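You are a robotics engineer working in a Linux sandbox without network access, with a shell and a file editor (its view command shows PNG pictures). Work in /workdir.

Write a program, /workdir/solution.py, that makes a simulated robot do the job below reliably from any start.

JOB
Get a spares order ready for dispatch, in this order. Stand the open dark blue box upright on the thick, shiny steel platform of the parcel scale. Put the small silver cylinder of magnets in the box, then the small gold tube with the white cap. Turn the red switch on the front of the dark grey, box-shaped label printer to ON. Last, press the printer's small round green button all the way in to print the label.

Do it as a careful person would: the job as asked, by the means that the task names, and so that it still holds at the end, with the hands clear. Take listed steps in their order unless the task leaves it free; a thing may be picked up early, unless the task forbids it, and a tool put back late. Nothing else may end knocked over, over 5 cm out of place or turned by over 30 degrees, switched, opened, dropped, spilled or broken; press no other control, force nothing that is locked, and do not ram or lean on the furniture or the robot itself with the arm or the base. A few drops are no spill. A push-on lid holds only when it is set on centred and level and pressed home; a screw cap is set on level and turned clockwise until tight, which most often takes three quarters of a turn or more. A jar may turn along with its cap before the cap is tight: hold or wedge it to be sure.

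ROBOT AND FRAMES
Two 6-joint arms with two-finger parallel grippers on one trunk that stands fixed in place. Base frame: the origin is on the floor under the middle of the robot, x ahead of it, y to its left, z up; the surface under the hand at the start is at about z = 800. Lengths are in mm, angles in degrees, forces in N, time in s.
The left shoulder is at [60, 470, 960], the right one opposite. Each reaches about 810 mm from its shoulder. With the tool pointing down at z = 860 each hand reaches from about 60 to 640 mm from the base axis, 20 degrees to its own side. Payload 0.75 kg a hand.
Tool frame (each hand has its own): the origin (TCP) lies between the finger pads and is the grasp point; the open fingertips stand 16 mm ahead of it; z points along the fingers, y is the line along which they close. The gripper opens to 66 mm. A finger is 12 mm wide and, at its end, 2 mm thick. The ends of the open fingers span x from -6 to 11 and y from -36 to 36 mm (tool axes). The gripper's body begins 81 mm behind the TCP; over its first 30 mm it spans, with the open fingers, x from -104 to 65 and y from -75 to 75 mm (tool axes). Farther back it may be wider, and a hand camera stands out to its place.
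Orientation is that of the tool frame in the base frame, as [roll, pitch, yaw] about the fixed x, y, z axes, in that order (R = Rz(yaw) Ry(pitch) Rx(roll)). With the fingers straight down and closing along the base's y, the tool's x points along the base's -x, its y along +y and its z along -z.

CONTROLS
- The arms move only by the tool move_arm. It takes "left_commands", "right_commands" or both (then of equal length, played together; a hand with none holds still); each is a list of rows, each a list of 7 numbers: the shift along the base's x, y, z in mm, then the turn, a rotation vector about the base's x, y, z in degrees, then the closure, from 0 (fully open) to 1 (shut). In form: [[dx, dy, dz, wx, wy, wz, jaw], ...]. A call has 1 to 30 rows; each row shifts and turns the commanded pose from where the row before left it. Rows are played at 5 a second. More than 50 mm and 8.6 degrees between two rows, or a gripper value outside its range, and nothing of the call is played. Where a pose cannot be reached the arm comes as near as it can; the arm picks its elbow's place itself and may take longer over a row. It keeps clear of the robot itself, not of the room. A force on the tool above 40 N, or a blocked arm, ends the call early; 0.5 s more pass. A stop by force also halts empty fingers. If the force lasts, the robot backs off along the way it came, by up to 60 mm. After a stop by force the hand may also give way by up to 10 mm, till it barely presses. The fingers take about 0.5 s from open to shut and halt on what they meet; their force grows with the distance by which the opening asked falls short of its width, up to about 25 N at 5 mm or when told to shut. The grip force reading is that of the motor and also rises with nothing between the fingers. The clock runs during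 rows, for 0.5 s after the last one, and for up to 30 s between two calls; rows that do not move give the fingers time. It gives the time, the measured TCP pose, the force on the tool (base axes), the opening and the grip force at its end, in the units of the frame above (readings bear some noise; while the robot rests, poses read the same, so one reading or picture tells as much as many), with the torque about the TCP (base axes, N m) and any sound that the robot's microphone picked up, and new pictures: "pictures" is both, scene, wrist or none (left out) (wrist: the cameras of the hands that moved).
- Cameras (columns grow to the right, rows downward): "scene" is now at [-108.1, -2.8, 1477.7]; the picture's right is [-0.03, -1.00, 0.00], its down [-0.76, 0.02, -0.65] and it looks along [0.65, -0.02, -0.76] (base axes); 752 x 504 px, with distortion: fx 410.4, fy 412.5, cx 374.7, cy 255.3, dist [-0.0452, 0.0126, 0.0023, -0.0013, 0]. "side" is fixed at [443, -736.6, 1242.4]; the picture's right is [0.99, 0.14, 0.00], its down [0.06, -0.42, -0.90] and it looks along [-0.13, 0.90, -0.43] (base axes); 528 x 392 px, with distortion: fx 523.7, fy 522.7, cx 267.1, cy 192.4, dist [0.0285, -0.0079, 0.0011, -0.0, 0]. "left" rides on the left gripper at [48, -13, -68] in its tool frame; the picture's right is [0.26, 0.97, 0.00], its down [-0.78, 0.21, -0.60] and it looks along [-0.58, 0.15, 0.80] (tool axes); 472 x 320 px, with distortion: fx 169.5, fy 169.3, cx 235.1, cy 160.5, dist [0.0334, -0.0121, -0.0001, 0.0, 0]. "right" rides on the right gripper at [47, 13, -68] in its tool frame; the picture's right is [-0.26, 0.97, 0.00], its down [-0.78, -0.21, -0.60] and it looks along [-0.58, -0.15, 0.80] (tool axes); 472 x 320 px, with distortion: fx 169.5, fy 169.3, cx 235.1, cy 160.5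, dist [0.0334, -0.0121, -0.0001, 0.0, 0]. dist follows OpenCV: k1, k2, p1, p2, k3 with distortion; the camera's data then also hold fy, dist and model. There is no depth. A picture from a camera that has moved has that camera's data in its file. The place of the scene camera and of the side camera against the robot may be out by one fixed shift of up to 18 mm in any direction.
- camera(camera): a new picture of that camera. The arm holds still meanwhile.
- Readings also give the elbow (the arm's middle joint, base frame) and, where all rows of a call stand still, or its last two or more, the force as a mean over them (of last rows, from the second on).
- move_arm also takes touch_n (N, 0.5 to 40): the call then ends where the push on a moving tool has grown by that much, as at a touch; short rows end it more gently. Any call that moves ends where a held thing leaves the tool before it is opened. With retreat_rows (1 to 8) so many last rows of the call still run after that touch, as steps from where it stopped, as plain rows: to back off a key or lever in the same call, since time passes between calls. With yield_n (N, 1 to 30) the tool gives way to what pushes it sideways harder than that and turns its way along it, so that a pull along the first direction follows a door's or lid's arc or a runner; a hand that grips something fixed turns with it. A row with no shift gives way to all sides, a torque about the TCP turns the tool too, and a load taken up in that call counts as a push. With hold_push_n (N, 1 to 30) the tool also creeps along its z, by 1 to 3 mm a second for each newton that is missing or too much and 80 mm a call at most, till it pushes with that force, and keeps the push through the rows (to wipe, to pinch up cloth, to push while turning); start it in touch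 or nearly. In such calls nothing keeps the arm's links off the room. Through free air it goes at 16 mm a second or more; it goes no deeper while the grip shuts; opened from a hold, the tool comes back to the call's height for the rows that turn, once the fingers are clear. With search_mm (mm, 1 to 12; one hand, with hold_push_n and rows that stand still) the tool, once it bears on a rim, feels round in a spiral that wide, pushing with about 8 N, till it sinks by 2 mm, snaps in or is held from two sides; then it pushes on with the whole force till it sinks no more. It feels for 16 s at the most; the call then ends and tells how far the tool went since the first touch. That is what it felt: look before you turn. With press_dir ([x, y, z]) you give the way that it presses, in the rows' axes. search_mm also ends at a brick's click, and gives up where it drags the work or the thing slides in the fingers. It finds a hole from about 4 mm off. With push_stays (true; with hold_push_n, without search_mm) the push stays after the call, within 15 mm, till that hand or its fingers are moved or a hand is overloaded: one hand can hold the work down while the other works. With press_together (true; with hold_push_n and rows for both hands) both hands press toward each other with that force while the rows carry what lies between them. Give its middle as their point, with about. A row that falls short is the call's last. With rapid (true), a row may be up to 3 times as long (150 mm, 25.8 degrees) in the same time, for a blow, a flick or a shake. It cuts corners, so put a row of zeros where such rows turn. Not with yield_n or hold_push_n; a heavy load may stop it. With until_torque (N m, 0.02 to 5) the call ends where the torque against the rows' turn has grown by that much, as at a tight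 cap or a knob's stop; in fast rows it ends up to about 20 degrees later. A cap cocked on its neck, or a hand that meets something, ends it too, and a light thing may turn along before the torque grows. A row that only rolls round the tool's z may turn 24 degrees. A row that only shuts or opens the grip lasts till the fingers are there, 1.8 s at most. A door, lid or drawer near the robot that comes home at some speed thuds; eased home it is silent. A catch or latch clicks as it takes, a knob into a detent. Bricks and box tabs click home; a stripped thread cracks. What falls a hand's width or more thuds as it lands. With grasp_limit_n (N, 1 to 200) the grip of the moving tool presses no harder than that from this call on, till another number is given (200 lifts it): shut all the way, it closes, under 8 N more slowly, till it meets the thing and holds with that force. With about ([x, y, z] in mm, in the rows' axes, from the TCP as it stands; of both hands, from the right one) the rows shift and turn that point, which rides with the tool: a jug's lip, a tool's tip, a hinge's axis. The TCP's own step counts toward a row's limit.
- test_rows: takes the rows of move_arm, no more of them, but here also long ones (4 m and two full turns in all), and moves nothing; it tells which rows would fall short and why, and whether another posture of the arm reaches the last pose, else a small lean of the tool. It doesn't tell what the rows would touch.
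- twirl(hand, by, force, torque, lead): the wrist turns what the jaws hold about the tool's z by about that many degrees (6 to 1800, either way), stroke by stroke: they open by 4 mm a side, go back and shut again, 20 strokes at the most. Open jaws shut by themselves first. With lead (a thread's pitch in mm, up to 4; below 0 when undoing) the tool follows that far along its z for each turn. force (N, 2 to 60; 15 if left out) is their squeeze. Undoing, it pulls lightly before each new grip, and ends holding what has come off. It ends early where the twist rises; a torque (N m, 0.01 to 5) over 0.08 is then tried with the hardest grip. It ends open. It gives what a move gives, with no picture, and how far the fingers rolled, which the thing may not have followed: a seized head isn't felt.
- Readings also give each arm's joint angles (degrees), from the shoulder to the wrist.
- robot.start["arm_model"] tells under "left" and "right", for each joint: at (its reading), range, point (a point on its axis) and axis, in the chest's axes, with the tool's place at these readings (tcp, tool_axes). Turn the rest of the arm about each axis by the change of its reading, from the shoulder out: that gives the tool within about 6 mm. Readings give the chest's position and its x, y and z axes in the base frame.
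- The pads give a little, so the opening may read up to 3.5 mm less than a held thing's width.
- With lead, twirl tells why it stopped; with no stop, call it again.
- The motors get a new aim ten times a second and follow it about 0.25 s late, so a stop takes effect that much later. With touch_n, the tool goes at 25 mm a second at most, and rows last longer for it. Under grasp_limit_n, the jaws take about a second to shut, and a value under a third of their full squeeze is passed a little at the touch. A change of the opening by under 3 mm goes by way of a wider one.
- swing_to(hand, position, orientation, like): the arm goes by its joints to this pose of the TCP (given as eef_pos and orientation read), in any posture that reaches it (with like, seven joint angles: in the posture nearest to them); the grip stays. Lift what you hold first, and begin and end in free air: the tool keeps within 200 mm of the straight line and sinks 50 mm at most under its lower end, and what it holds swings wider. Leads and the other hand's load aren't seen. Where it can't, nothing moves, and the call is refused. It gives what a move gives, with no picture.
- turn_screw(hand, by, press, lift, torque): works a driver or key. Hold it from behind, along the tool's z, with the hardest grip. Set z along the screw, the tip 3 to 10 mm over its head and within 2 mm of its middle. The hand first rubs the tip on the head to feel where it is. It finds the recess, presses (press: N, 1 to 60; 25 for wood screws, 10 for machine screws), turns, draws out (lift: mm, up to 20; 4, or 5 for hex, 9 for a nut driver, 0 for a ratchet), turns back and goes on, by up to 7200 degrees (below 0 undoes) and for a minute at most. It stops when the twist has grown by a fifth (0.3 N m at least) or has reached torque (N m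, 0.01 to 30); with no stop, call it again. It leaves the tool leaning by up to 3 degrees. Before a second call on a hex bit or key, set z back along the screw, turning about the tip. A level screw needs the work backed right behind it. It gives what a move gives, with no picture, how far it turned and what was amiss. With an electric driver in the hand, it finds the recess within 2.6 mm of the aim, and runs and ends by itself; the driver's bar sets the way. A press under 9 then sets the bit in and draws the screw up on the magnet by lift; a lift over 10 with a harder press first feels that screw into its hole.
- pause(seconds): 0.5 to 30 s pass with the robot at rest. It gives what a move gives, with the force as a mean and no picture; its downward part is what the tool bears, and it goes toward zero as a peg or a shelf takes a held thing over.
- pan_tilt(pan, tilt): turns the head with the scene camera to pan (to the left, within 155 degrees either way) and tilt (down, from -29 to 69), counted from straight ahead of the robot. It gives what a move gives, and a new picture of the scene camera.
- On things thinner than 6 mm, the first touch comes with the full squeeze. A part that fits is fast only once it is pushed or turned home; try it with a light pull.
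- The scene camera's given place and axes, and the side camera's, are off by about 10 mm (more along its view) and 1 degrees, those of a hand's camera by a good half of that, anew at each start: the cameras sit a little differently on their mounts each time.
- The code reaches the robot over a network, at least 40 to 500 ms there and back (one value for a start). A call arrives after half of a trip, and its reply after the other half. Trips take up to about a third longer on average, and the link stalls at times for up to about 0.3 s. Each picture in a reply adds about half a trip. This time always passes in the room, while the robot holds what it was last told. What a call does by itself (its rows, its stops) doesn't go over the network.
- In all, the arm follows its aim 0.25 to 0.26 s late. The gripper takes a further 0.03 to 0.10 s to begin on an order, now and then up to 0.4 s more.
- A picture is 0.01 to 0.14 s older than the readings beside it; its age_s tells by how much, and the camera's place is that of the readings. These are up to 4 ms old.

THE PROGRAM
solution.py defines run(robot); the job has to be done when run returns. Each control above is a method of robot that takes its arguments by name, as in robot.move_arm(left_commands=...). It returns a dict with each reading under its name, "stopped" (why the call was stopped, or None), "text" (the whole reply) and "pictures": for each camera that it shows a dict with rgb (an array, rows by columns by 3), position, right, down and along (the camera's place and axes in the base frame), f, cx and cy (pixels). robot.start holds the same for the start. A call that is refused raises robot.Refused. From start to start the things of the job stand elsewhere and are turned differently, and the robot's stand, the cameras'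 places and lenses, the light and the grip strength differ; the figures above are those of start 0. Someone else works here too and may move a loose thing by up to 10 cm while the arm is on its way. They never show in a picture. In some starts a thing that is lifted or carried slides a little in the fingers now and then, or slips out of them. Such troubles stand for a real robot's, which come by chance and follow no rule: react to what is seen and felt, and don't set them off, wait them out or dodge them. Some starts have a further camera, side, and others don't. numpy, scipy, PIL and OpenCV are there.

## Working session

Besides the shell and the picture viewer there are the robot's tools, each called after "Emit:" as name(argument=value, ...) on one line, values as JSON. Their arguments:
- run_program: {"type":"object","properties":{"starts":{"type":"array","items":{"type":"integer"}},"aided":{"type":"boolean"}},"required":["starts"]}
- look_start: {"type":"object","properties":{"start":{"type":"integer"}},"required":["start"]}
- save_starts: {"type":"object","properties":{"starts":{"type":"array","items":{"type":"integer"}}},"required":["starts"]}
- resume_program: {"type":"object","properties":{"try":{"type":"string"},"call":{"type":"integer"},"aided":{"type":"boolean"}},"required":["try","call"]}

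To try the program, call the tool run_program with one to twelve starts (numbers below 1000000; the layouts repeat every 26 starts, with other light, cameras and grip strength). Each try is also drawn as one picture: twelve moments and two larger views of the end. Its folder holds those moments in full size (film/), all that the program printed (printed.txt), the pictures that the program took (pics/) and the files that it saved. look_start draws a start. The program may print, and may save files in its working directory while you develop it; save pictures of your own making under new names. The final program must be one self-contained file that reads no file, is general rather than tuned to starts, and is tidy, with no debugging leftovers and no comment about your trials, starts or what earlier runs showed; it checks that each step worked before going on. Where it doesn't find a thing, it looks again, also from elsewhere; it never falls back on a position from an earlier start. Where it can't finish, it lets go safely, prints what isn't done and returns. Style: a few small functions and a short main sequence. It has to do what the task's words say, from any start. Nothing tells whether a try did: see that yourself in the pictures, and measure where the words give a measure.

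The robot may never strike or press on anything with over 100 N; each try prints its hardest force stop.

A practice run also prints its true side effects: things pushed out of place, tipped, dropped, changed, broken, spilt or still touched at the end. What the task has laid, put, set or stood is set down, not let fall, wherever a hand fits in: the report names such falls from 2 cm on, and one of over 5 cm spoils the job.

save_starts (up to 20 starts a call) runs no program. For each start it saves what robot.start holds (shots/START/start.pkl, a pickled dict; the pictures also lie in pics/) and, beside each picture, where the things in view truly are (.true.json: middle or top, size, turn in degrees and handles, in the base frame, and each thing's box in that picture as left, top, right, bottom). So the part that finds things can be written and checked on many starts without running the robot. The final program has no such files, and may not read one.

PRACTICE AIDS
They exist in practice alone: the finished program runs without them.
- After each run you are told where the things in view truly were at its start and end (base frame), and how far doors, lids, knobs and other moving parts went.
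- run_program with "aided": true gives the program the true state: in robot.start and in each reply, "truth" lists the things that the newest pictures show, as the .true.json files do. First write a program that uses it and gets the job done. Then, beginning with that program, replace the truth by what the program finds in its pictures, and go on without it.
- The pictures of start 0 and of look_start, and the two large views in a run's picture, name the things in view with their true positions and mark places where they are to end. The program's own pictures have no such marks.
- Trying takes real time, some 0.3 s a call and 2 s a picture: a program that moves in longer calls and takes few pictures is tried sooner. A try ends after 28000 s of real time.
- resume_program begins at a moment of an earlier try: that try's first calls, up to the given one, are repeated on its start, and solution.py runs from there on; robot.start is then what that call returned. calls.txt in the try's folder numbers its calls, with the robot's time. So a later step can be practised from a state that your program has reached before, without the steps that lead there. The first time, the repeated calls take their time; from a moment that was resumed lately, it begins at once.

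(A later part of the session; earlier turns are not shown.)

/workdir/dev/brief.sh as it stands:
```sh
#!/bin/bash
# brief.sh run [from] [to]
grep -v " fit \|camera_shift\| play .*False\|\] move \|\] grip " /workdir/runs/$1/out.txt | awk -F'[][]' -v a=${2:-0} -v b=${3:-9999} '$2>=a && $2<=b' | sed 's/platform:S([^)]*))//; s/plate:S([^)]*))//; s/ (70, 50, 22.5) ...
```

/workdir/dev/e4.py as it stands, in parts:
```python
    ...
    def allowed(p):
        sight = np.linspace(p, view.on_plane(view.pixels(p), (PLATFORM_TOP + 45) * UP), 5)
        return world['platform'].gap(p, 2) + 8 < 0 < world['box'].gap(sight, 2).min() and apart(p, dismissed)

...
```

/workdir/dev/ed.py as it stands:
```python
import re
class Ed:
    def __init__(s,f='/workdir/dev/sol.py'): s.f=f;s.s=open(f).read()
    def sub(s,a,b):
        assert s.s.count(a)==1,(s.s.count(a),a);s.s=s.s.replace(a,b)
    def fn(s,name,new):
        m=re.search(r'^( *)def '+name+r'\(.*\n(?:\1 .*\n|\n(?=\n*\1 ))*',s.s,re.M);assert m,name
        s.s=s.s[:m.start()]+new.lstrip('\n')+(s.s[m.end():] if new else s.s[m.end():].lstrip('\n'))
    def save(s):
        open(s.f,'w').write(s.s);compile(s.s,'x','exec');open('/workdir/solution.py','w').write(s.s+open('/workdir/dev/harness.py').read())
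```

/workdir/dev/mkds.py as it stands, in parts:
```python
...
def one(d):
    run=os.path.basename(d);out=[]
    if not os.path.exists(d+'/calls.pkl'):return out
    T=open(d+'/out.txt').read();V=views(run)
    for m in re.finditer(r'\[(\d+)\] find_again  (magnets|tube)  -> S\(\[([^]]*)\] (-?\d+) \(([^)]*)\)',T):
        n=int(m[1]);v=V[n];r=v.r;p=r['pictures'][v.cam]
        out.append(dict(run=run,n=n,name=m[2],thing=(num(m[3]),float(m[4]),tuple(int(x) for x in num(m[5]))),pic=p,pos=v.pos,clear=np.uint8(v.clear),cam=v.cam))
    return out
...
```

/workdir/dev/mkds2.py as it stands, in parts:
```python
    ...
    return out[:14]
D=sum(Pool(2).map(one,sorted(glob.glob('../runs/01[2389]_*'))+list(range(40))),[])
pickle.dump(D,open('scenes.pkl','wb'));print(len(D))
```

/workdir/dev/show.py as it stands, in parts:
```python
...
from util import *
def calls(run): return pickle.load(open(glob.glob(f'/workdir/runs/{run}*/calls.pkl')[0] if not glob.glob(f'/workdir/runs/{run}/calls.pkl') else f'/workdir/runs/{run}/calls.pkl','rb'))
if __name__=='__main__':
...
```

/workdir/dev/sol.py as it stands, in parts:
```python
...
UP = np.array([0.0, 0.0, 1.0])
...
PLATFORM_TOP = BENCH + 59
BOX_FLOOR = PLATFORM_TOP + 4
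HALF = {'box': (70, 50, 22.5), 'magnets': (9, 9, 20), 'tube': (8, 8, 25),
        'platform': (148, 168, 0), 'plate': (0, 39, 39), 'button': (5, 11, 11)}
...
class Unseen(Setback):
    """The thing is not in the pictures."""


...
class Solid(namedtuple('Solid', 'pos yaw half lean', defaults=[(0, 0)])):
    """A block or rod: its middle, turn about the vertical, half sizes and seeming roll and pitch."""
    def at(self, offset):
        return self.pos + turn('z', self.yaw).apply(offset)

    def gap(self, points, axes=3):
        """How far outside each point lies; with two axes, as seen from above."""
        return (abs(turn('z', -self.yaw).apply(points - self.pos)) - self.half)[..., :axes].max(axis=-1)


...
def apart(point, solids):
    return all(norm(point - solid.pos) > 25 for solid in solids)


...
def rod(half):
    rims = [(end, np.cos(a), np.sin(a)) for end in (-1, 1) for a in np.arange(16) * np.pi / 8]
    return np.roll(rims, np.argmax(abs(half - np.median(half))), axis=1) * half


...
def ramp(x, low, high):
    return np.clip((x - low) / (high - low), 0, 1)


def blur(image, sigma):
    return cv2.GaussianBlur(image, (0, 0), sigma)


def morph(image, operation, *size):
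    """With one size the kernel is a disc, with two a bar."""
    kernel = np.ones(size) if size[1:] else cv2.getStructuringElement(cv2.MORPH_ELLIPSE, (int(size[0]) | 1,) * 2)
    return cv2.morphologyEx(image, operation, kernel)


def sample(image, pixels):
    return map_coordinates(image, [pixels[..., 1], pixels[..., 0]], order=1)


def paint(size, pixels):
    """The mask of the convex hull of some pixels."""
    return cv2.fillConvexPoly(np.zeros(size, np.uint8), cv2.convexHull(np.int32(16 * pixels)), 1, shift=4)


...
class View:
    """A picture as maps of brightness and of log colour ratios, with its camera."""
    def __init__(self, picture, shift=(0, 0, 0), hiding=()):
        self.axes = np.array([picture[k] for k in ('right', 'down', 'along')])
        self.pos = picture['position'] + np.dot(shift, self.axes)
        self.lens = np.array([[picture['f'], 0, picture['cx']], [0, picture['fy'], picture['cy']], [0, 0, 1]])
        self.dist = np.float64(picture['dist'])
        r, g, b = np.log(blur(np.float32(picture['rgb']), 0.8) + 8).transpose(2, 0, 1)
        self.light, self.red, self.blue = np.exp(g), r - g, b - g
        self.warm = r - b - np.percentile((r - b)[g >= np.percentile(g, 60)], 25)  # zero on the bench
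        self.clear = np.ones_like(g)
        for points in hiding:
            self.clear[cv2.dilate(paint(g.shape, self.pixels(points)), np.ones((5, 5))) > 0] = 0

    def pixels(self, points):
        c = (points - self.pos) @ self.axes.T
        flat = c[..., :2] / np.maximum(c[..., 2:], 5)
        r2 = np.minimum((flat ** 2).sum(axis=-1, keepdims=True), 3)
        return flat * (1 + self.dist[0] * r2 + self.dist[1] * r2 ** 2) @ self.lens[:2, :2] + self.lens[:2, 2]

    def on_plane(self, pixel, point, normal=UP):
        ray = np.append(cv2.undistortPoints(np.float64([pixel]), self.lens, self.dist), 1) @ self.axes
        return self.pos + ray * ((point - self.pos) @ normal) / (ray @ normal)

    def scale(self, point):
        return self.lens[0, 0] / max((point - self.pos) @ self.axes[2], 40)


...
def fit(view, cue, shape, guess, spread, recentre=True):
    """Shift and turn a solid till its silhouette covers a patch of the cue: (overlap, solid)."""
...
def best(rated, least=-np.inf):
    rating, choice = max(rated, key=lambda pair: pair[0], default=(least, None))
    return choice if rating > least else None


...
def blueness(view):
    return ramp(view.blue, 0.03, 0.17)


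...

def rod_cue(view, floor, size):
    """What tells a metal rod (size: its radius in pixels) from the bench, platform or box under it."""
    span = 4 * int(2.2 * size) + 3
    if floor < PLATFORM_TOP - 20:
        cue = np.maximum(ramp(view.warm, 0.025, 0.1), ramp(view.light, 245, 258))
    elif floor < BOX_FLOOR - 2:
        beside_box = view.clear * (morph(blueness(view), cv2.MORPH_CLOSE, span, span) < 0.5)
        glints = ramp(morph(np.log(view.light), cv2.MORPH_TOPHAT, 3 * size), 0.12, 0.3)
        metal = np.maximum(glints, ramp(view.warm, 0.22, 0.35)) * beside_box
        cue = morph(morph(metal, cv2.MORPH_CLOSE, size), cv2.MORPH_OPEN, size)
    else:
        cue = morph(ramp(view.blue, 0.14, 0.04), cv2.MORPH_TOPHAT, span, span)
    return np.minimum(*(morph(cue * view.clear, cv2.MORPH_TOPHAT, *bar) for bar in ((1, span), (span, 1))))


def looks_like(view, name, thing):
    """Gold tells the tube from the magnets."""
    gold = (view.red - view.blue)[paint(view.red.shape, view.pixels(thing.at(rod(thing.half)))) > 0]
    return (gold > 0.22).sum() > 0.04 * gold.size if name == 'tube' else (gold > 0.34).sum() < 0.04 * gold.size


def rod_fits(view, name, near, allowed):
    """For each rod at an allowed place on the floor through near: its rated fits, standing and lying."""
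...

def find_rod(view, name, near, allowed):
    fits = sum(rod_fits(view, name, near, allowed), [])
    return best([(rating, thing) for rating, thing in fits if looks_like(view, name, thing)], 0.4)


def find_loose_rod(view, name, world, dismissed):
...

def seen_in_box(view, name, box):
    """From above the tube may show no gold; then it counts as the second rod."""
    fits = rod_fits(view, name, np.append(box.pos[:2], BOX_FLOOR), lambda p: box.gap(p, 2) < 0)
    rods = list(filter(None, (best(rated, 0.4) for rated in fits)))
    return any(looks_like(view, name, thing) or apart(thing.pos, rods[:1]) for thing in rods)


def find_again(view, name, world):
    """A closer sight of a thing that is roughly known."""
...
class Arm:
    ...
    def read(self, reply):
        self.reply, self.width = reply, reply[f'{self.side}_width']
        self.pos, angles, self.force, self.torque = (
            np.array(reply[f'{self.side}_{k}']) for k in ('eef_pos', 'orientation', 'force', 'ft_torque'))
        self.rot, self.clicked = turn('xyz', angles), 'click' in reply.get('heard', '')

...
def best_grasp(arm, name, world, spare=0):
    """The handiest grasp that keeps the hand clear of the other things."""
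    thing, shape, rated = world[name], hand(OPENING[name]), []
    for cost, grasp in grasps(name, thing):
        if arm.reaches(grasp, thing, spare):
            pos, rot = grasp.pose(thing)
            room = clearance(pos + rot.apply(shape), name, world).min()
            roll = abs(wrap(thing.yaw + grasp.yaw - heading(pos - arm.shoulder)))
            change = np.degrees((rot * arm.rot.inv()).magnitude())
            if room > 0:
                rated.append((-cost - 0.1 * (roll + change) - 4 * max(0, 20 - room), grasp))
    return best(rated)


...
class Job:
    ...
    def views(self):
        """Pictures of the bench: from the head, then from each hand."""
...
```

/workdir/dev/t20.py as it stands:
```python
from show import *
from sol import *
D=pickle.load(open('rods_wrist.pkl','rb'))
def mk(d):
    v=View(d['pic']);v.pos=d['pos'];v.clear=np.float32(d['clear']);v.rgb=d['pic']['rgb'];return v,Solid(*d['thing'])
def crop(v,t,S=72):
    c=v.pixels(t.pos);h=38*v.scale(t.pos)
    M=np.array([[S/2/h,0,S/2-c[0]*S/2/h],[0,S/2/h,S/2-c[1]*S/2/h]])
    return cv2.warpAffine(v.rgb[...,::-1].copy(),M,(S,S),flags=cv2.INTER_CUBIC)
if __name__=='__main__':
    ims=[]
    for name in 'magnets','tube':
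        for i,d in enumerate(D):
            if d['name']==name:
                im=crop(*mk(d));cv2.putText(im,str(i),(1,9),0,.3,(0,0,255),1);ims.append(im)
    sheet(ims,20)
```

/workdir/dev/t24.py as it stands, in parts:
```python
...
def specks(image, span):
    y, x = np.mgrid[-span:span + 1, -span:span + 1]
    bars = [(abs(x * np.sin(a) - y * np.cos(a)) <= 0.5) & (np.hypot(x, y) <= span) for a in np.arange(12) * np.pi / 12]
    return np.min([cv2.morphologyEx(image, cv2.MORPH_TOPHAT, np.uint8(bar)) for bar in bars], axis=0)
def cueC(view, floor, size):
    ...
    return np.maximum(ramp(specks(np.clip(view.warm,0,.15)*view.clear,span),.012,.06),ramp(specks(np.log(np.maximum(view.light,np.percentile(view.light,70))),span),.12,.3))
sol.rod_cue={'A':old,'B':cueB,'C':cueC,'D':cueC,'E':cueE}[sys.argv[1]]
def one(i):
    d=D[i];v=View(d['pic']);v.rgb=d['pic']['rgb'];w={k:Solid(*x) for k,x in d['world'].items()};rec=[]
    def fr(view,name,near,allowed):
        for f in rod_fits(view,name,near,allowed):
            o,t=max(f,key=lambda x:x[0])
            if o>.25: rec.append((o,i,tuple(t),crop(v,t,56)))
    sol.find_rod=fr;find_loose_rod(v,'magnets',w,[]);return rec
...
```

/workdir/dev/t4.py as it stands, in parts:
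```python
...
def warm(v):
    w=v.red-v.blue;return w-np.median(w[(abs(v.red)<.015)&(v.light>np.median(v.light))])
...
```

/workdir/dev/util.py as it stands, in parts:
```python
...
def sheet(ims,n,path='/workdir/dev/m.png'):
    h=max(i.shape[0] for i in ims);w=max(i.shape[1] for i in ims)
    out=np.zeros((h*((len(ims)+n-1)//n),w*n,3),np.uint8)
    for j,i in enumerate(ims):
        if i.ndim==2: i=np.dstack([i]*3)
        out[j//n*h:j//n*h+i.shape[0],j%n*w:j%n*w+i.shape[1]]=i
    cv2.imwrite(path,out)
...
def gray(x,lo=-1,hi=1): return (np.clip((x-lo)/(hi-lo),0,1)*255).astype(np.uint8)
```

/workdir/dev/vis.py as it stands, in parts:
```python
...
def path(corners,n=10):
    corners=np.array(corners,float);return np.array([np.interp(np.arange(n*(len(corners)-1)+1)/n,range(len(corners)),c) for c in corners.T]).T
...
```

View /workdir/dev/m.png

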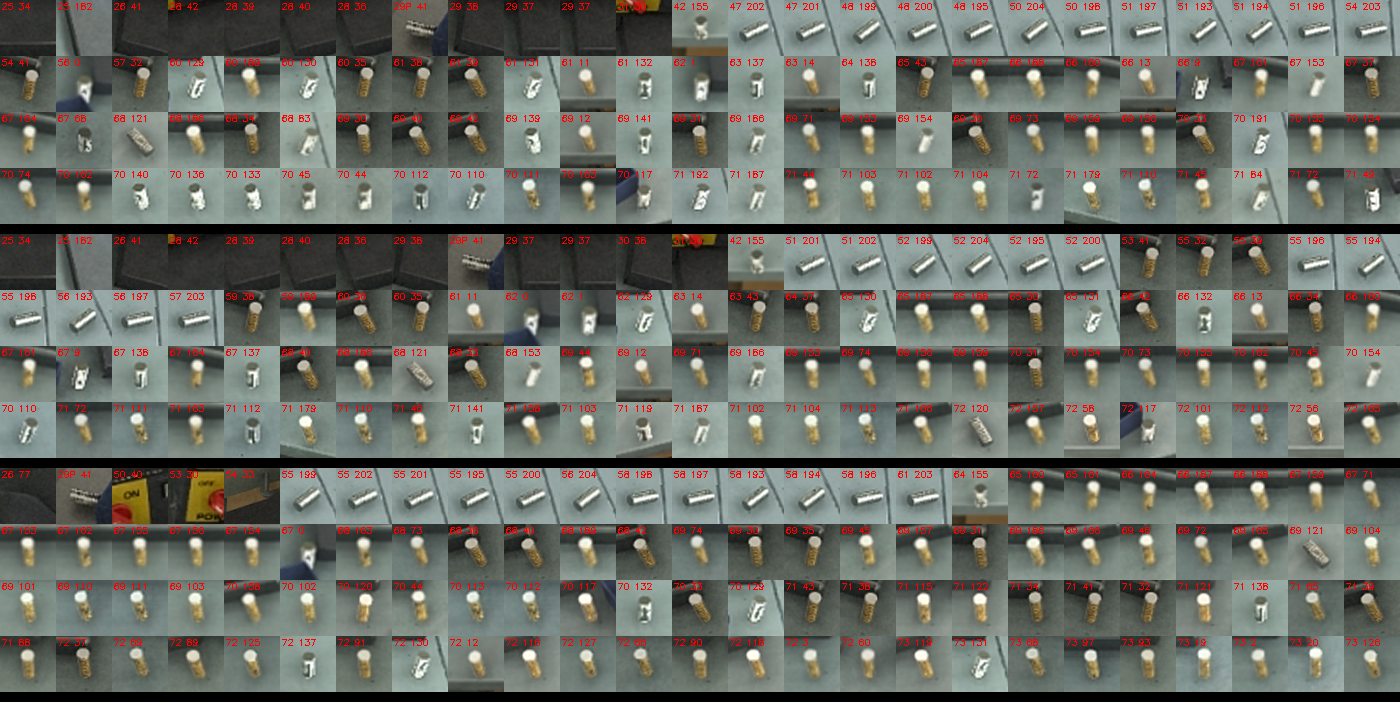

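```bash
cd /workdir/dev; python - <<'E'
s=open('t24.py').read()
s=s.replace("sol.rod_cue={'A':old,","""def cueF(view,floor,size):
    if floor>830: return cueC(view,floor,size)
    span = int(4.4 * size) + 1
    return ramp(specks(np.maximum(ramp(view.warm,0,.15),ramp(view.light,240,280))*view.clear,span),.08,.4)
sol.rod_cue={'F':cueF,'A':old,""")
a,b=s.split("def one(i):");open('cues.py','w').write(a);open('t24.py','w').write("from cues import *\ndef one(i):"+b)
E
cat > t26.py <<'E'
from cues import *
from t20 import mk,D as W
def one(i):
    d=W[i];v,t=mk(d);best=(0,t)
    for f in rod_fits(v,d['name'],t.pos-t.half[2]*UP,lambda p:norm(p-t.pos)<40): best=max([best,*f],key=lambda x:x[0])
    o,u=best;v.rgb=np.dstack([gray(sol.rod_cue(v,t.pos[2]-t.half[2],HALF[d['name']][0]*v.scale(t.pos)),0,1)]*3)
    return o,norm(u.pos-t.pos),u.half==t.half,i,crop(v,t,56)
R=Pool(2).map(one,range(len(W)))
print(sys.argv[1],np.percentile([r[0] for r in R],[2,5,25,50])*100,np.percentile([r[1] for r in R],[50,90,97]),[(r[3],round(r[0],2),round(r[1],1),r[2]) for r in R if r[0]<.6 or r[1]>2.5 or not r[2]].__repr__().replace('np.float64',''))
sheet([r[4] for r in R[::2]],25,f'w{sys.argv[1]}.png')
E
python t24.py F; for k in A C E F; do python t26.py $k; done; python -c "
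import cv2,numpy as np
cv2.imwrite('m.png',np.vstack([np.vstack([cv2.imread(f'{k}.png'),np.zeros((10,1400,3),np.uint8)+90]) for k in ('mF','wC','wE','wF')]))"
```

```text
313 [  3   0   0   0   0   5   9   4  40  87 119  46   0   0]
A [67.  70.2 76.3 80.3] [0.  0.1 0.1] [(176, (0.55), (18.5), True), (177, (0.49), (20.9), True)]
C [72.9 76.7 83.5 86. ] [0.2 0.4 0.5] [(176, (0.46), (0.3), True), (177, 0, (0.0), True), (233, (0.25), (11.8), True)]
E [77.2 79.6 84.5 86.5] [0.2 0.4 0.9] [(176, (0.46), (0.3), True), (177, 0, (0.0), True), (233, (0.25), (11.8), True)]
F [77.2 79.  84.5 86.5] [0.2 0.4 1. ] [(176, (0.46), (0.3), True), (177, 0, (0.0), True), (233, (0.25), (11.8), True)]
```

View /workdir/dev/m.png

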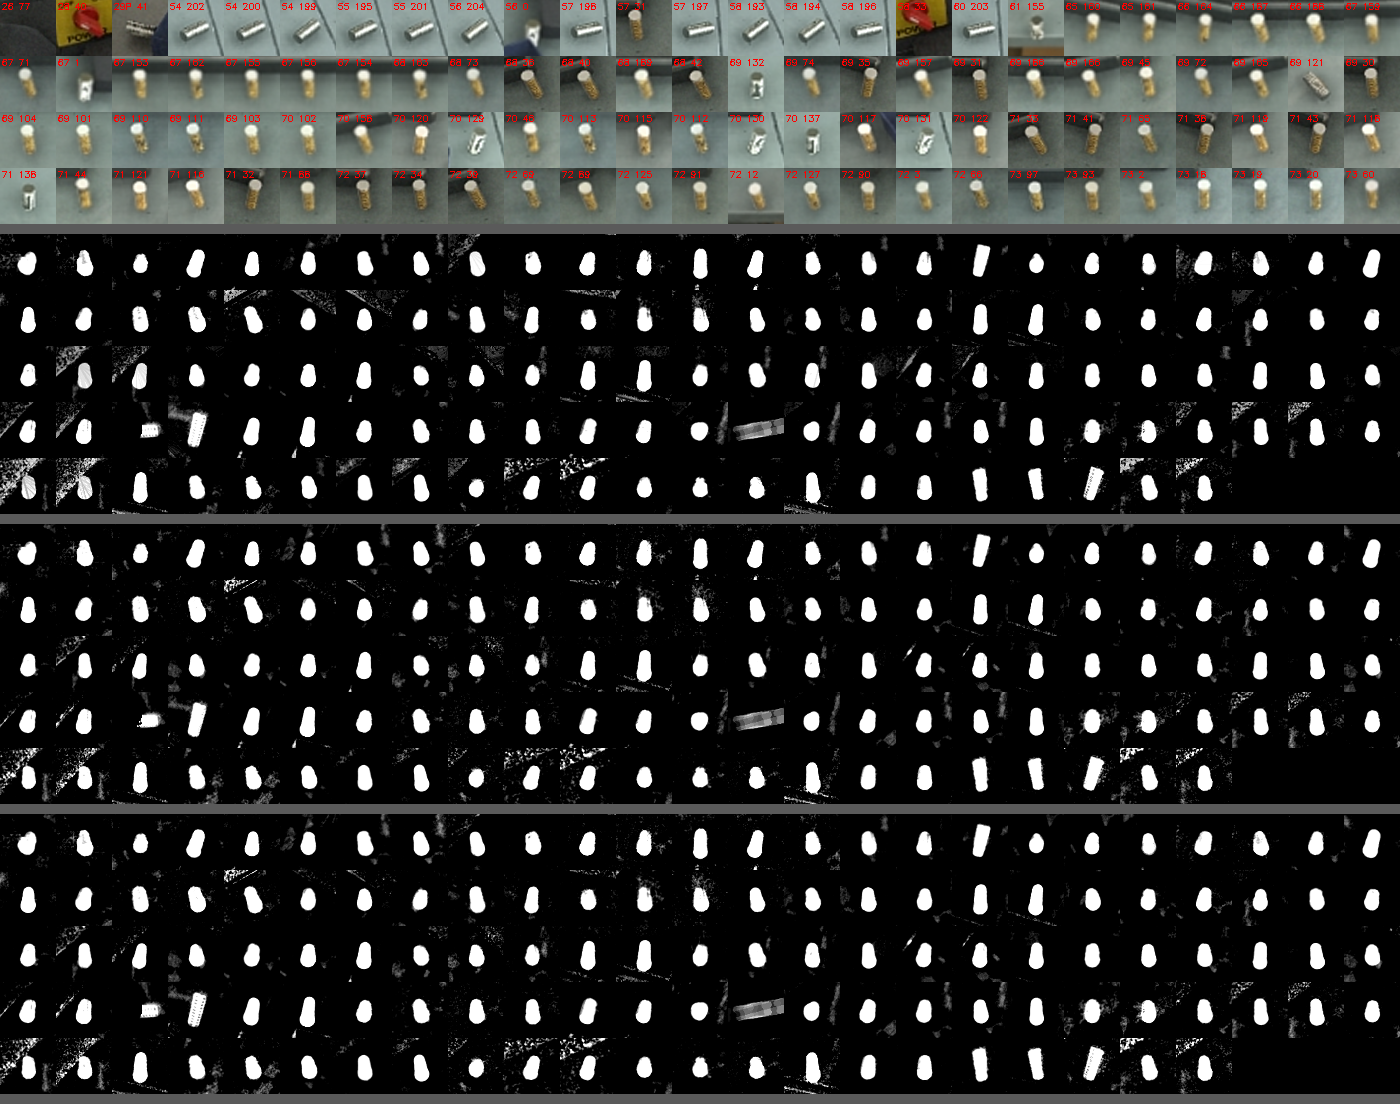

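```bash
cd /workdir/dev; cat > e20.py <<'E'
from ed import *
e=Ed()
e.sub('''def sample(image, pixels):''','''def specks(image, reach):
    """What stands out in an image without stretching that far both ways along any line."""
    y, x = np.mgrid[-reach:reach + 1, -reach:reach + 1]
    bars = [(abs(x * np.sin(a) - y * np.cos(a)) <= 0.5) & (np.hypot(x, y) <= reach)
            for a in np.radians(range(0, 180, 15))]
    return np.min([cv2.morphologyEx(image, cv2.MORPH_TOPHAT, np.uint8(bar)) for bar in bars], axis=0)


def sample(image, pixels):''')
e.fn('rod_cue','''
def rod_cue(view, floor, size):
    """What tells a metal rod (size: its radius in pixels) from the bench, platform or box under it."""
    reach = int(4.4 * size) + 1
    span = 2 * reach + 1
    if floor < PLATFORM_TOP - 20:
        metal = np.maximum(ramp(view.warm, 0, 0.15), ramp(view.light, 240, 280))
        return ramp(specks(metal * view.clear, reach), 0.08, 0.4)
    if floor < BOX_FLOOR - 2:
        beside_box = view.clear * (morph(blueness(view), cv2.MORPH_CLOSE, span, span) < 0.5)
        glints = ramp(morph(np.log(view.light), cv2.MORPH_TOPHAT, 3 * size), 0.12, 0.3)
        metal = np.maximum(glints, ramp(view.warm, 0.22, 0.35)) * beside_box
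        metal = morph(morph(metal, cv2.MORPH_CLOSE, size), cv2.MORPH_OPEN, size)
    else:
        metal = morph(ramp(view.blue, 0.14, 0.04), cv2.MORPH_TOPHAT, span, span)
    return specks(metal * view.clear, reach)
''')
e.save()
E
python e20.py
cat > mkds3.py <<'E'
from show import *
import sol,re,os
from sol import *
from multiprocessing import Pool
num=lambda s:np.array([float(x) for x in s.replace(',',' ').split()])
def one(d):
    run=os.path.basename(d);out=[]
    if not os.path.exists(d+'/calls.pkl'):return out
    T=open(d+'/out.txt').read();V=views(run)
    for m in re.finditer(r'\[(\d+)\] seen_in_box  (magnets|tube) S\(\[([^]]*)\] (-?\d+) .*-> (\w+)',T):
        n=int(m[1]);v=V[n];r=v.r;p=r['pictures'][v.cam]
        out.append(dict(run=run,n=n,name=m[2],thing=(num(m[3]),float(m[4]),HALF['box']),pic=p,pos=v.pos,clear=np.uint8(v.clear),cam=v.cam,was=m[5]))
    return out
D=sum(Pool(2).map(one,sorted(glob.glob('../runs/01[2389]_*'))),[])
pickle.dump(D,open('inbox.pkl','wb'));print(len(D))
E
python mkds3.py
cat > t27.py <<'E'
from show import *
from sol import *
import sol,sys
from t20 import crop,mk,D as W
from multiprocessing import Pool
D=pickle.load(open('scenes.pkl','rb'));R=pickle.load(open('candF.pkl','rb'));B=pickle.load(open('inbox.pkl','rb'))
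def feats(view,thing):
    body,top,near=(paint(view.red.shape,view.pixels(thing.at(p)))>0 for p in (rod(thing.half),rod(thing.half)[16:],rod(np.add(thing.half,14))))
    ref=np.percentile(view.light[near&~top],80)
    g=(view.red-view.blue)
    return np.percentile(g[body],96),np.log(np.median(view.light[top])/ref) if top.any() and thing.half[0]<10 else -1.2,np.percentile(view.warm[body],96)
def inb(i):
    v,box=mk(B[i]);out=[]
    for f in rod_fits(v,B[i]['name'],np.append(box.pos[:2],BOX_FLOOR),lambda p:box.gap(p,2)<0):
        o,t=max(f,key=lambda x:x[0])
        if o>.3: out.append((feats(v,t),crop(v,t,56),o))
    return out
S=[];V={}
for o,i,t,im in R:
    if o<.38: continue
    v=V.get(i) or V.setdefault(i,View(D[i]['pic']));S.append((feats(v,Solid(*t)),im))
Wf=[(feats(*mk(d)),crop(*mk(d),56)) for d in W]
I=sum(Pool(2).map(inb,range(len(B))),[]);print(np.sort([x[2]*100 for x in I])[:12])
ims=[]
for L in S,Wf,I:
  for k in 0,2:
    C=np.zeros((330,700,3),np.uint8)
    for x in np.arange(0,1.2,.1): cv2.line(C,(int(100+x*480),0),(int(100+x*480),329),(70,70,70) if x else (0,0,200))
    for y in np.arange(-1,1.1,.25): cv2.line(C,(0,int(150-y*130)),(699,int(150-y*130)),(70,70,70) if y else (0,0,200))
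    for f,im,*_ in L:
        x,y=int(np.clip(100+f[k]*480,10,689)),int(np.clip(150-f[1]*130,10,319));C[y-10:y+10,x-10:x+10]=cv2.resize(im[10:-10,10:-10],(20,20),interpolation=cv2.INTER_AREA)
    ims.append(C)
sheet(ims,2)
E
python t27.py
```

```text
58
[69.6 74.6 74.7 75.5 75.7 75.8 75.8 75.9 76.2 76.8 77.1 77.1]
```

View /workdir/dev/m.png

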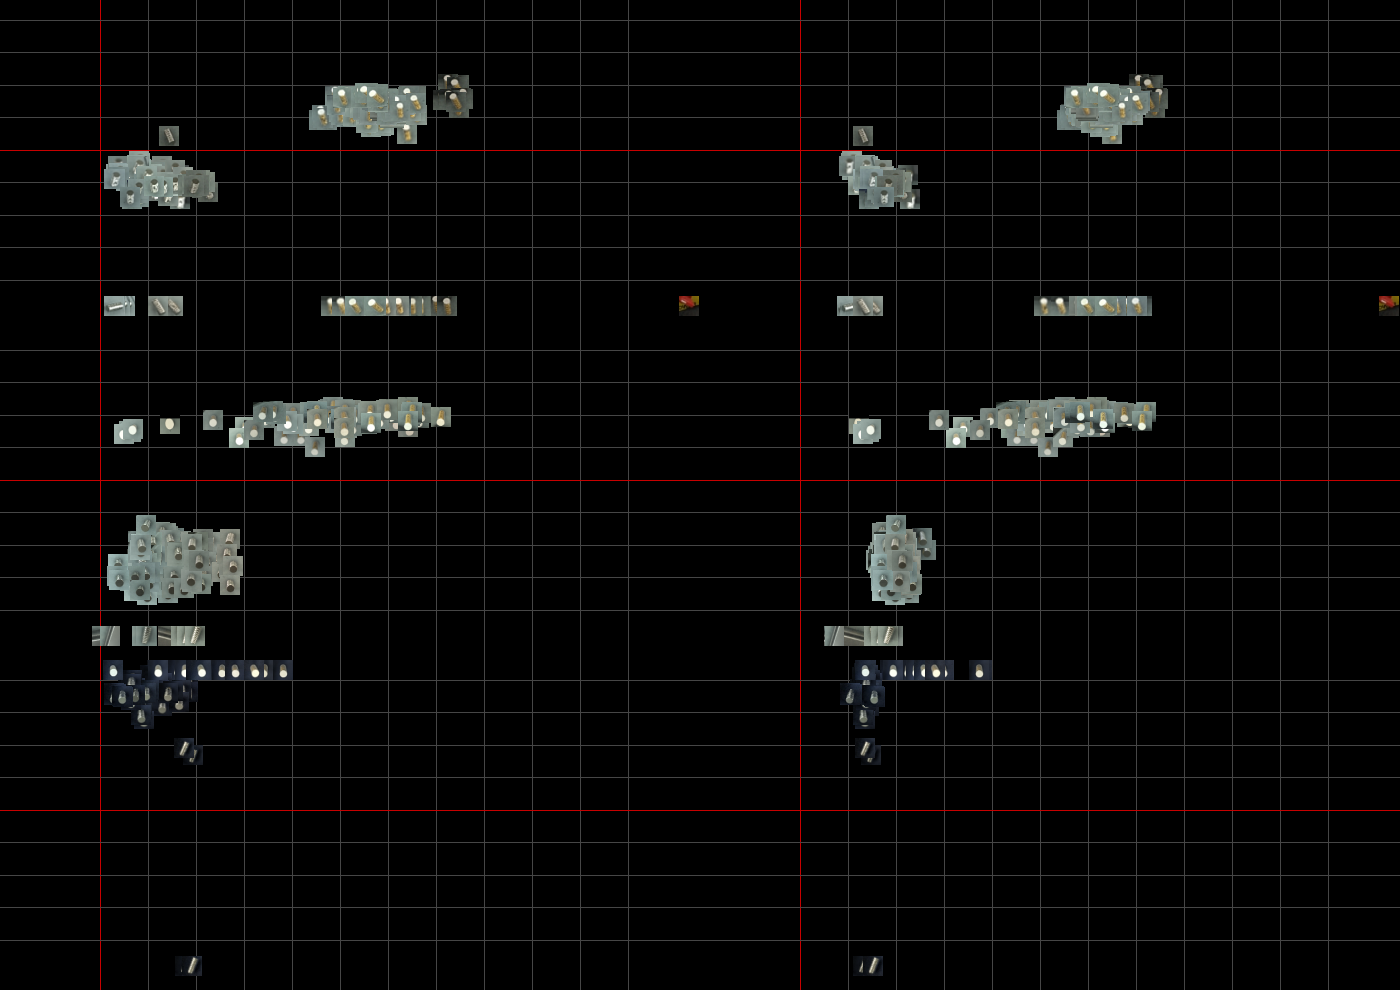

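```bash
cd /workdir/dev; ./brief.sh 019_start49 | cut -c1-170 | sed -n 18,70p; grep -m3 "survey" ../runs/019_start49/out.txt | cut -c1-420; cat t19.py
```

```text
[57] best_grasp right magnets -> G([0. 0. 7.] 30 0) 
[65] find_again magnets -> S([ 371.1 -237.4 820. ] 0 (9, 9, 20)) 
[74] best_grasp left magnets 35 -> G([0. 0. 7.] 300 0) 
[74] relay_spot left right magnets G([0. 0. 7.] 30 0) -> S([276.4 0. 820. ] 0 (9, 9, 20)) 
[99] survey box magnets -> { box:S([471.2 187.8 880.8] -82) magnets:S([271.4 3.6 820. ] 0 (9, 9, 20)) tube:S([344.4 76. 825. ] 0 (8, 8, 25))} 
[99] best_grasp left magnets -> G([0. 0. 7.] 300 0) 
[101] find_again magnets -> S([278.7 -4.2 820. ] 0 (9, 9, 20)) 
[101] best_grasp left magnets -> G([0. 0. 7.] 300 0) 
[103] find_again magnets -> S([278.3 -3.9 820. ] 0 (9, 9, 20)) 
[103] best_grasp left magnets -> G([0. 0. 7.] 300 0) 
[106] find_again magnets -> S([278.1 -4.1 820. ] 0 (9, 9, 20)) 
[120] find_again box -> S([496. 197.7 879.9] -91) 
[122] find_again box -> S([495.8 197.1 879.2] -91) 
[144] find_again box -> S([492.4 202.5 878.2] -90) 
[144] seen_in_box magnets S([492.4 202.5 878.2] -90) -> True 
[147] survey box -> { box:S([468. 191.8 880.8] -81) tube:S([345. 76.2 825. ] 0 (8, 8, 25))} 
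[147] best_grasp left tube 35 -> None 
[147] best_grasp right tube 20 -> None 
[147] best_grasp left tube -> None 
[147] best_grasp right tube -> None 
[148] survey box -> { box:S([461.5 185.6 880.7] 100)} 
[150] find_again box -> S([493.3 202.7 877.8] 89) 
[150] seen_in_box tube S([493.3 202.7 877.8] 89) -> False 
[167] survey RAISED could not find the tube
[168] survey box -> { box:S([460. 196.4 880.9] -82) tube:S([338.6 80.4 825. ] 0 (8, 8, 25))} 
[168] best_grasp left tube 35 -> None 
[168] best_grasp right tube 20 -> None 
[168] best_grasp left tube -> None 
[168] best_grasp right tube -> None 
[169] survey box -> { box:S([467.3 191.6 880.9] -81)} 
[171] find_again box -> S([492.5 202.9 878.3] -91) 
[171] seen_in_box tube S([492.5 202.9 878.3] -91) -> False 
[188] survey RAISED could not find the tube
[189] survey box -> { box:S([461.4 185.8 880.8] 100) tube:S([339.5 70.4 825. ] 0 (8, 8, 25))} 
[189] best_grasp left tube 35 -> G([ 0. 0. 12.] 0 16) 
[189] best_grasp left tube -> G([ 0. 0. 12.] 0 16) 
[191] find_again tube -> S([362.4 75.2 825. ] 0 (8, 8, 25)) 
[191] best_grasp left tube -> G([ 0. 0. 12.] 0 16) 
[193] find_again tube -> S([361.9 75.3 825. ] 0 (8, 8, 25)) 
[193] best_grasp left tube -> G([ 0. 0. 12.] 0 16) 
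[196] find_again tube -> S([361.4 76.1 825. ] 0 (8, 8, 25)) 
[210] find_again box -> S([491.7 198.7 880.2] 90) 
[231] find_again box -> S([492.7 202.6 879.1] 89) 
[231] seen_in_box tube S([492.7 202.6 879.1] 89) -> True 
[234] survey -> { box:S([461.3 185.2 880.9] -80)} 
[236] swing right [ 413.6 -257.4 975. ] R[-180. 60. -178.9] [35, 0, 0, 110, 60, -40, -40] -> None 
[239] find_plate S([ 562.6 -204.5 875. ] 1 (0, 39, 39)) -> S([ 588.7 -230. 880.1] 4 (0, 39, 39)) 
[239] pointer_angle S([ 588.7 -230. 880.1] 4 (0, 39, 39)) -> -47.15 
[242] find_plate S([ 588.7 -230. 880.1] 1 (0, 39, 39)) -> S([ 596. -228.4 880.3] 2 (0, 39, 39)) 
[242] pointer_angle S([ 596. -228.4 880.3] 2 (0, 39, 39)) -> -47.93 
[245] find_plate S([ 596. -228.4 880.3] 1 (0, 39, 39)) -> S([ 599. -227. 879.5] 2 (0, 39, 39)) 
[245] pointer_angle S([ 599. -227. 879.5] 2 (0, 39, 39)) -> -45.65 
[262] find_plate S([ 588.7 -230. 880.1] 1 (0, 39, 39)) -> S([ 592.3 -230.6 879.1] 2 (0, 39, 39)) 
[7] survey  box  -> {platform:S([515.1 200.8 859. ] -0 (148, 168, 0)) plate:S([ 568.1 -200.6  875. ] 2 (0, 39, 39)) box:S([364.8 -66.8 821.8] -17 (70, 50, 22.5)) magnets:S([ 358.4 -221.2  820. ] 0 (9, 9, 20)) tube:S([344.2  75.9 825. ] 0 (8, 8, 25))} 
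[52] survey  box  -> {platform:S([514.8 200.4 859. ] -0 (148, 168, 0)) plate:S([ 568.4 -200.4  875. ] 1 (0, 39, 39)) box:S([471.1 187.8 880.7] 98 (70, 50, 22.5)) magnets:S([ 358.7 -220.8  820. ] 0 (9, 9, 20)) tube:S([345.   76.2 825. ] 0 (8, 8, 25))} 
[53] survey  box  -> {platform:S([514.  200.3 859. ] -1 (148, 168, 0)) plate:S([ 568.3 -200.6  875. ] 2 (0, 39, 39)) box:S([470.9 187.9 880.7] -82 (70, 50, 22.5)) magnets:S([ 358.7 -220.8  820. ] 0 (9, 9, 20)) tube:S([344.8  76.  825. ] 0 (8, 8, 25))} 
import json,glob,pickle,sys
from sol import *
from multiprocessing import Pool
np.set_printoptions(precision=0,suppress=True)
def arm(s):
    a=Arm.__new__(Arm);a.shoulder=np.array([60,s*470,960.]);a.rot=tool();return a
Lf,Rt=arm(1),arm(-1)
def layout(s):
    T={t['name']:t for t in json.load(open(glob.glob(f'../shots/{s}/pics/*scene.true.json')[0]))['things']};c=np.array(T['parcel scale platform']['top'])
    w={'platform':Solid(c,0,HALF['platform']),'plate':Solid(c+[50,-418,16],0,HALF['plate'])}
    for k,n in ('box','box base'),('magnets','magnet stack'),('tube','eyelet refill tube'):
        for f in glob.glob(f'../shots/{s}/pics/*.true.json'):
            for t in json.load(open(f))['things']:
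                if t['name']==n: w[k]=Solid(np.array(t['centre']),t['yaw']*(k=='box'),HALF[k])
    return w
def plan(name,w,rng):
    def pk(a,w):
        d=(w[name].pos-a.shoulder)*(1,1,0);w=shifted(w,d/norm(d)*rng.uniform(-5,25))
        return best_grasp(a,name,w),w
    sc=lambda w:shifted(w,np.array([rng.uniform(-30,10),rng.uniform(-15,20),0]))
    s=sc(w)
    if best_grasp(Lf,name,s,35) or not best_grasp(Rt,name,s,20):
        g,_=pk(Lf,w)
        if g and best_grasp(Lf,name,s): return f'L{g.tilt}'
    g,w2=pk(Rt,w)
    if not g: return 'NOGRASP'
    try: spot=relay_spot(Lf,Rt,name,w2,g)
    except Setback: return 'NOSPOT'
    w=shifted({**w2,name:spot},w['platform'].pos-w2['platform'].pos)
    g2,_=pk(Lf,w)
    return f'R{g.tilt}L{g2.tilt}' if g2 else 'NOGRASP2'
def one(a):
    s,k=a;w=layout(s);rng=np.random.default_rng(s*100+k);out=[]
    for name in 'box','magnets','tube':
        if name not in w: continue
        if k:
            while 1:
                t=w[name];t=t._replace(pos=t.pos+turn('z',rng.uniform(0,360)).apply([rng.uniform(40,100),0,0]))
                if name!='box' and k%2==0: r,_,l=t.half;t=Solid(np.append(t.pos[:2],800+r),rng.uniform(0,180),(l,r,r))
                b=t.at(block(t.half,7))
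                if clearance(b,name,w).min()>10 and b[:,0].min()>w['platform'].pos[0]-290:break
            w[name]=t
        r=plan(name,w,rng);out.append((s,k,name,r,w[name].pos[:2],round(w[name].yaw),w['platform'].pos[:2]))
        if name=='box': w['box']=Solid(w['platform'].at([-30,10,23]),90,HALF['box'])
        else: del w[name]
    return out
if __name__=='__main__':
    R=sum(Pool(2).map(one,[(s,k) for s in range(26) for k in range(9)]),[])
    from collections import Counter
    print(Counter((r[2][0],r[3]) for r in R if r[1]==0));print(len(R),sum('NO' in r[3] for r in R))
    for r in R:
        if 'NO' in r[3]: print(*r)
```

```bash
cd /workdir/dev; cat > e21.py <<'E'
from ed import *
e=Ed()
e.fn('looks_like','''
def rod_name(view, thing):
    """The tube shows gold, or from above its white cap; the top of the magnets is dark."""
    body, top, around = (paint(view.light.shape, view.pixels(thing.at(points))) > 0
                         for points in (rod(thing.half), rod(thing.half)[16:], rod(np.add(thing.half, 14))))
    floor = max(np.median(view.light), np.percentile(np.append(view.light[around & ~top], 0), 80))
    gold = (view.warm[body] > 0.33).sum() > 0.04 * body.sum()
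    capped = thing.half[2] > thing.half[0] and (view.light[top] > 1.25 * floor).sum() > 0.5 * top.sum()
    return 'tube' if gold or capped else 'magnets'
''')
e.fn('rod_fits','''
def find_rods(view, name, near, allowed):
    """Rods of this one's size, standing or lying on the floor through near; the surest first."""
    radius, _, length = HALF[name]
    size, lying = radius * view.scale(near + length * UP), (length, radius, radius)
    cue = rod_cue(view, near[2], size)
    spots = blur(cue, size)
    rows, columns = np.nonzero((spots == morph(spots, cv2.MORPH_DILATE, 5 * size)) & (spots > 0.12))
    peaks = [p for p in np.c_[columns, rows][np.argsort(-spots[rows, columns])]
             if allowed(view.on_plane(p, near + 15 * UP))]

    def rated(peak, yaw, half):
        guess = Solid(view.on_plane(peak, near + half[2] * UP), yaw, half)
        overlap, thing = fit(view, cue, rod, guess, (10, 10, 0, 1, 1, 45 * (half == lying)))
        return overlap + (half == lying) * (0.02 if size > 6 else -0.06), thing

    rods = (best([rated(p, 0, HALF[name]), rated(p, 0, lying), rated(p, 90, lying)], 0.42) for p in peaks[:4])
    return [thing for thing in rods if thing and allowed(thing.pos)]
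''')
e.fn('find_rod','''
def find_rod(view, name, near, allowed):
    return next((thing for thing in find_rods(view, name, near, allowed) if rod_name(view, thing) == name), None)
''')
e.fn('seen_in_box','''
def seen_in_box(view, name, box):
    """The magnets go in first, so of two rods one is the tube."""
    rods = find_rods(view, name, np.append(box.pos[:2], BOX_FLOOR), lambda p: box.gap(p, 2) < 0)
    return any(name in ('magnets', rod_name(view, thing)) or apart(thing.pos, rods[:1]) for thing in rods)
''')
e.sub("            if room > 0:\n","            if room > spare / 3 - 8:\n")
e.save()
E
python e21.py; cat > t28.py <<'E'
from show import *
from sol import *
from t20 import crop,mk,D as W
from multiprocessing import Pool
D=pickle.load(open('scenes.pkl','rb'));B=pickle.load(open('inbox.pkl','rb'))
def a(i):
    v,t=mk(W[i]);n=W[i]['name']
    try: u=find_again(v,n,{n:t})
    except Unseen: return f'W{i} unseen'
    if norm(u.pos-t.pos)>2.5: return f'W{i} {norm(u.pos-t.pos):.1f}'
def b(i):
    v,box=mk(B[i]);return B[i]['name'][0]+B[i]['was'][0]+':'+''.join(rod_name(v,t)[0] for t in find_rods(v,B[i]['name'],np.append(box.pos[:2], BOX_FLOOR), lambda p: box.gap(p, 2) < 0))
def c(i):
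    d=D[i];v=View(d['pic']);v.rgb=d['pic']['rgb'];w={k:Solid(*x) for k,x in d['world'].items()};o={}
    for n in 'magnets','tube':
        t=find_loose_rod(v,n,w,[])
        if t: w[n]=t;o[n]=im=crop(v,t,40);im[:3,:3]=(0,0,255) if t.half[0]>10 else 0
    return o
with Pool(2) as P:
    print([x for x in P.map(a,range(len(W))) if x])
    from collections import Counter
    print(Counter(P.map(b,range(len(B)))))
    C=P.map(c,range(len(D)))
sheet([o[n] for n in ('magnets','tube') for o in C if n in o],35)
E
time python t28.py
```

```text
['W153 unseen', 'W173 unseen', 'W174 unseen', 'W175 unseen', 'W177 unseen', 'W178 unseen', 'W233 unseen']
Counter({'mT:t': 18, 'tT:tt': 13, 'mF:': 9, 'tT:tm': 8, 'mT:m': 4, 'tF:m': 3, 'tF:t': 3})
real	2m9.420s
user	3m52.782s
sys	0m4.444s
```

View /workdir/dev/m.png

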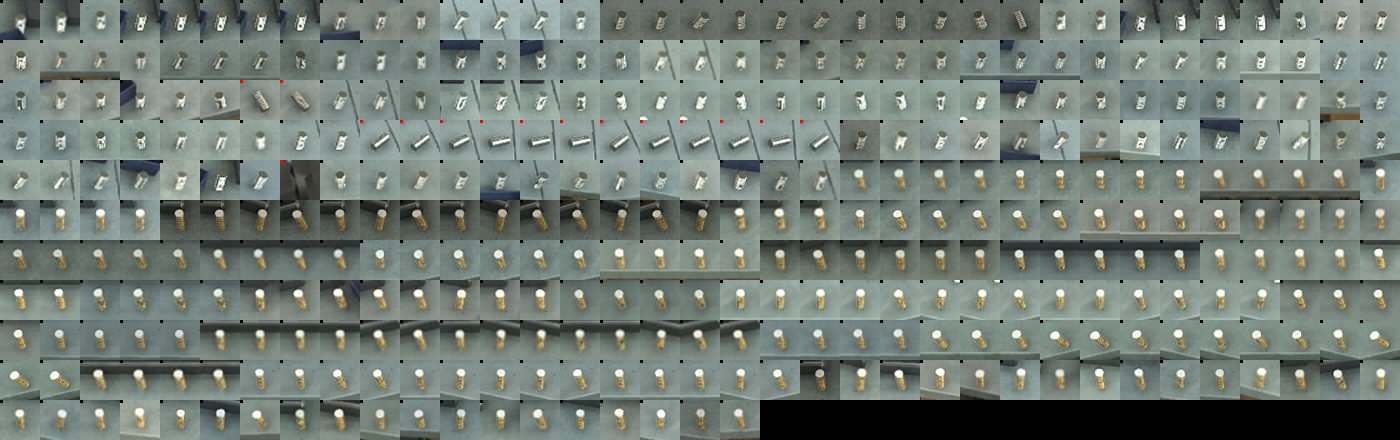

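```bash
cd /workdir/dev; cat > e22.py <<'E'
from ed import *
e=Ed()
e.sub('''    def on_plane(self, pixel''','''    def mask(self, points):
        return paint(self.light.shape, self.pixels(points)) > 0

    def on_plane(self, pixel''')
e.sub("self.clear[cv2.dilate(paint(g.shape, self.pixels(points)), np.ones((5, 5))) > 0] = 0","self.clear[self.mask(points)] = 0\n        self.clear = morph(self.clear, cv2.MORPH_ERODE, 5, 5)")
e.fn('rod_name','''
def golden(view, thing):
    gold = view.warm[view.mask(thing.at(rod(thing.half)))] > 0.33
    return gold.sum() > 0.04 * gold.size


def rod_name(view, thing):
    """The tube shows gold, or from above its white cap; the top of the magnets is dark."""
    top = view.mask(thing.at(rod(thing.half)[16:]))
    around = view.mask(thing.at(rod(np.add(thing.half, 14)))) & ~top
    capped = (thing.half[2] > thing.half[0] and top.any()
              and np.median(view.light[top]) > 1.25 * np.percentile(view.light[around], 80))
    return 'tube' if capped or golden(view, thing) else 'magnets'
''')
e.sub('''    rods = (best([rated(p, 0, HALF[name]), rated(p, 0, lying), rated(p, 90, lying)], 0.42) for p in peaks[:4])
    return [thing for thing in rods if thing and allowed(thing.pos)]
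''','''    fits = [rated(peak, *pose) for peak in peaks[:4] for pose in ((0, HALF[name]), (0, lying), (90, lying))]
    rods = []
    for rating, thing in sorted(fits, key=lambda pair: -pair[0]):
        if rating > 0.42 and allowed(thing.pos) and apart(thing.pos, rods):
            rods.append(thing)
    return rods
''')
e.sub("    return any(name in ('magnets', rod_name(view, thing)) or apart(thing.pos, rods[:1]) for thing in rods)","    return len(rods) > 1 or any(golden(view, thing) == (name == 'tube') for thing in rods)")
e.sub("The magnets go in first, so of two rods one is the tube.","From above the tube may show no gold; then it counts as the second rod.")
e.save()
E
python e22.py; python - <<'E'
s=open('t28.py').read()
s=s.replace("''.join(rod_name(v,t)[0] for","str(seen_in_box(v,B[i]['name'],box))[0]+''.join('mg'[int(golden(v,t))] for").replace("C=P.map(c,range(len(D)))","C=P.map(c,range(0,len(D),4));print(sum('magnets' in o for o in C),sum('tube' in o for o in C))")
open('t28.py','w').write(s)
E
time python t28.py
```

```text
['W153 63.3', 'W173 unseen', 'W174 unseen', 'W175 unseen', 'W177 unseen', 'W178 unseen', 'W233 unseen']
Counter({'mT:Tm': 22, 'tT:Tmmm': 15, 'mF:F': 9, 'tF:Tmm': 6, 'tT:Tmm': 2, 'tT:Tmmmm': 2, 'tT:Tgmm': 2})
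44 53
real	1m7.790s
user	2m6.314s
sys	0m1.874s
```

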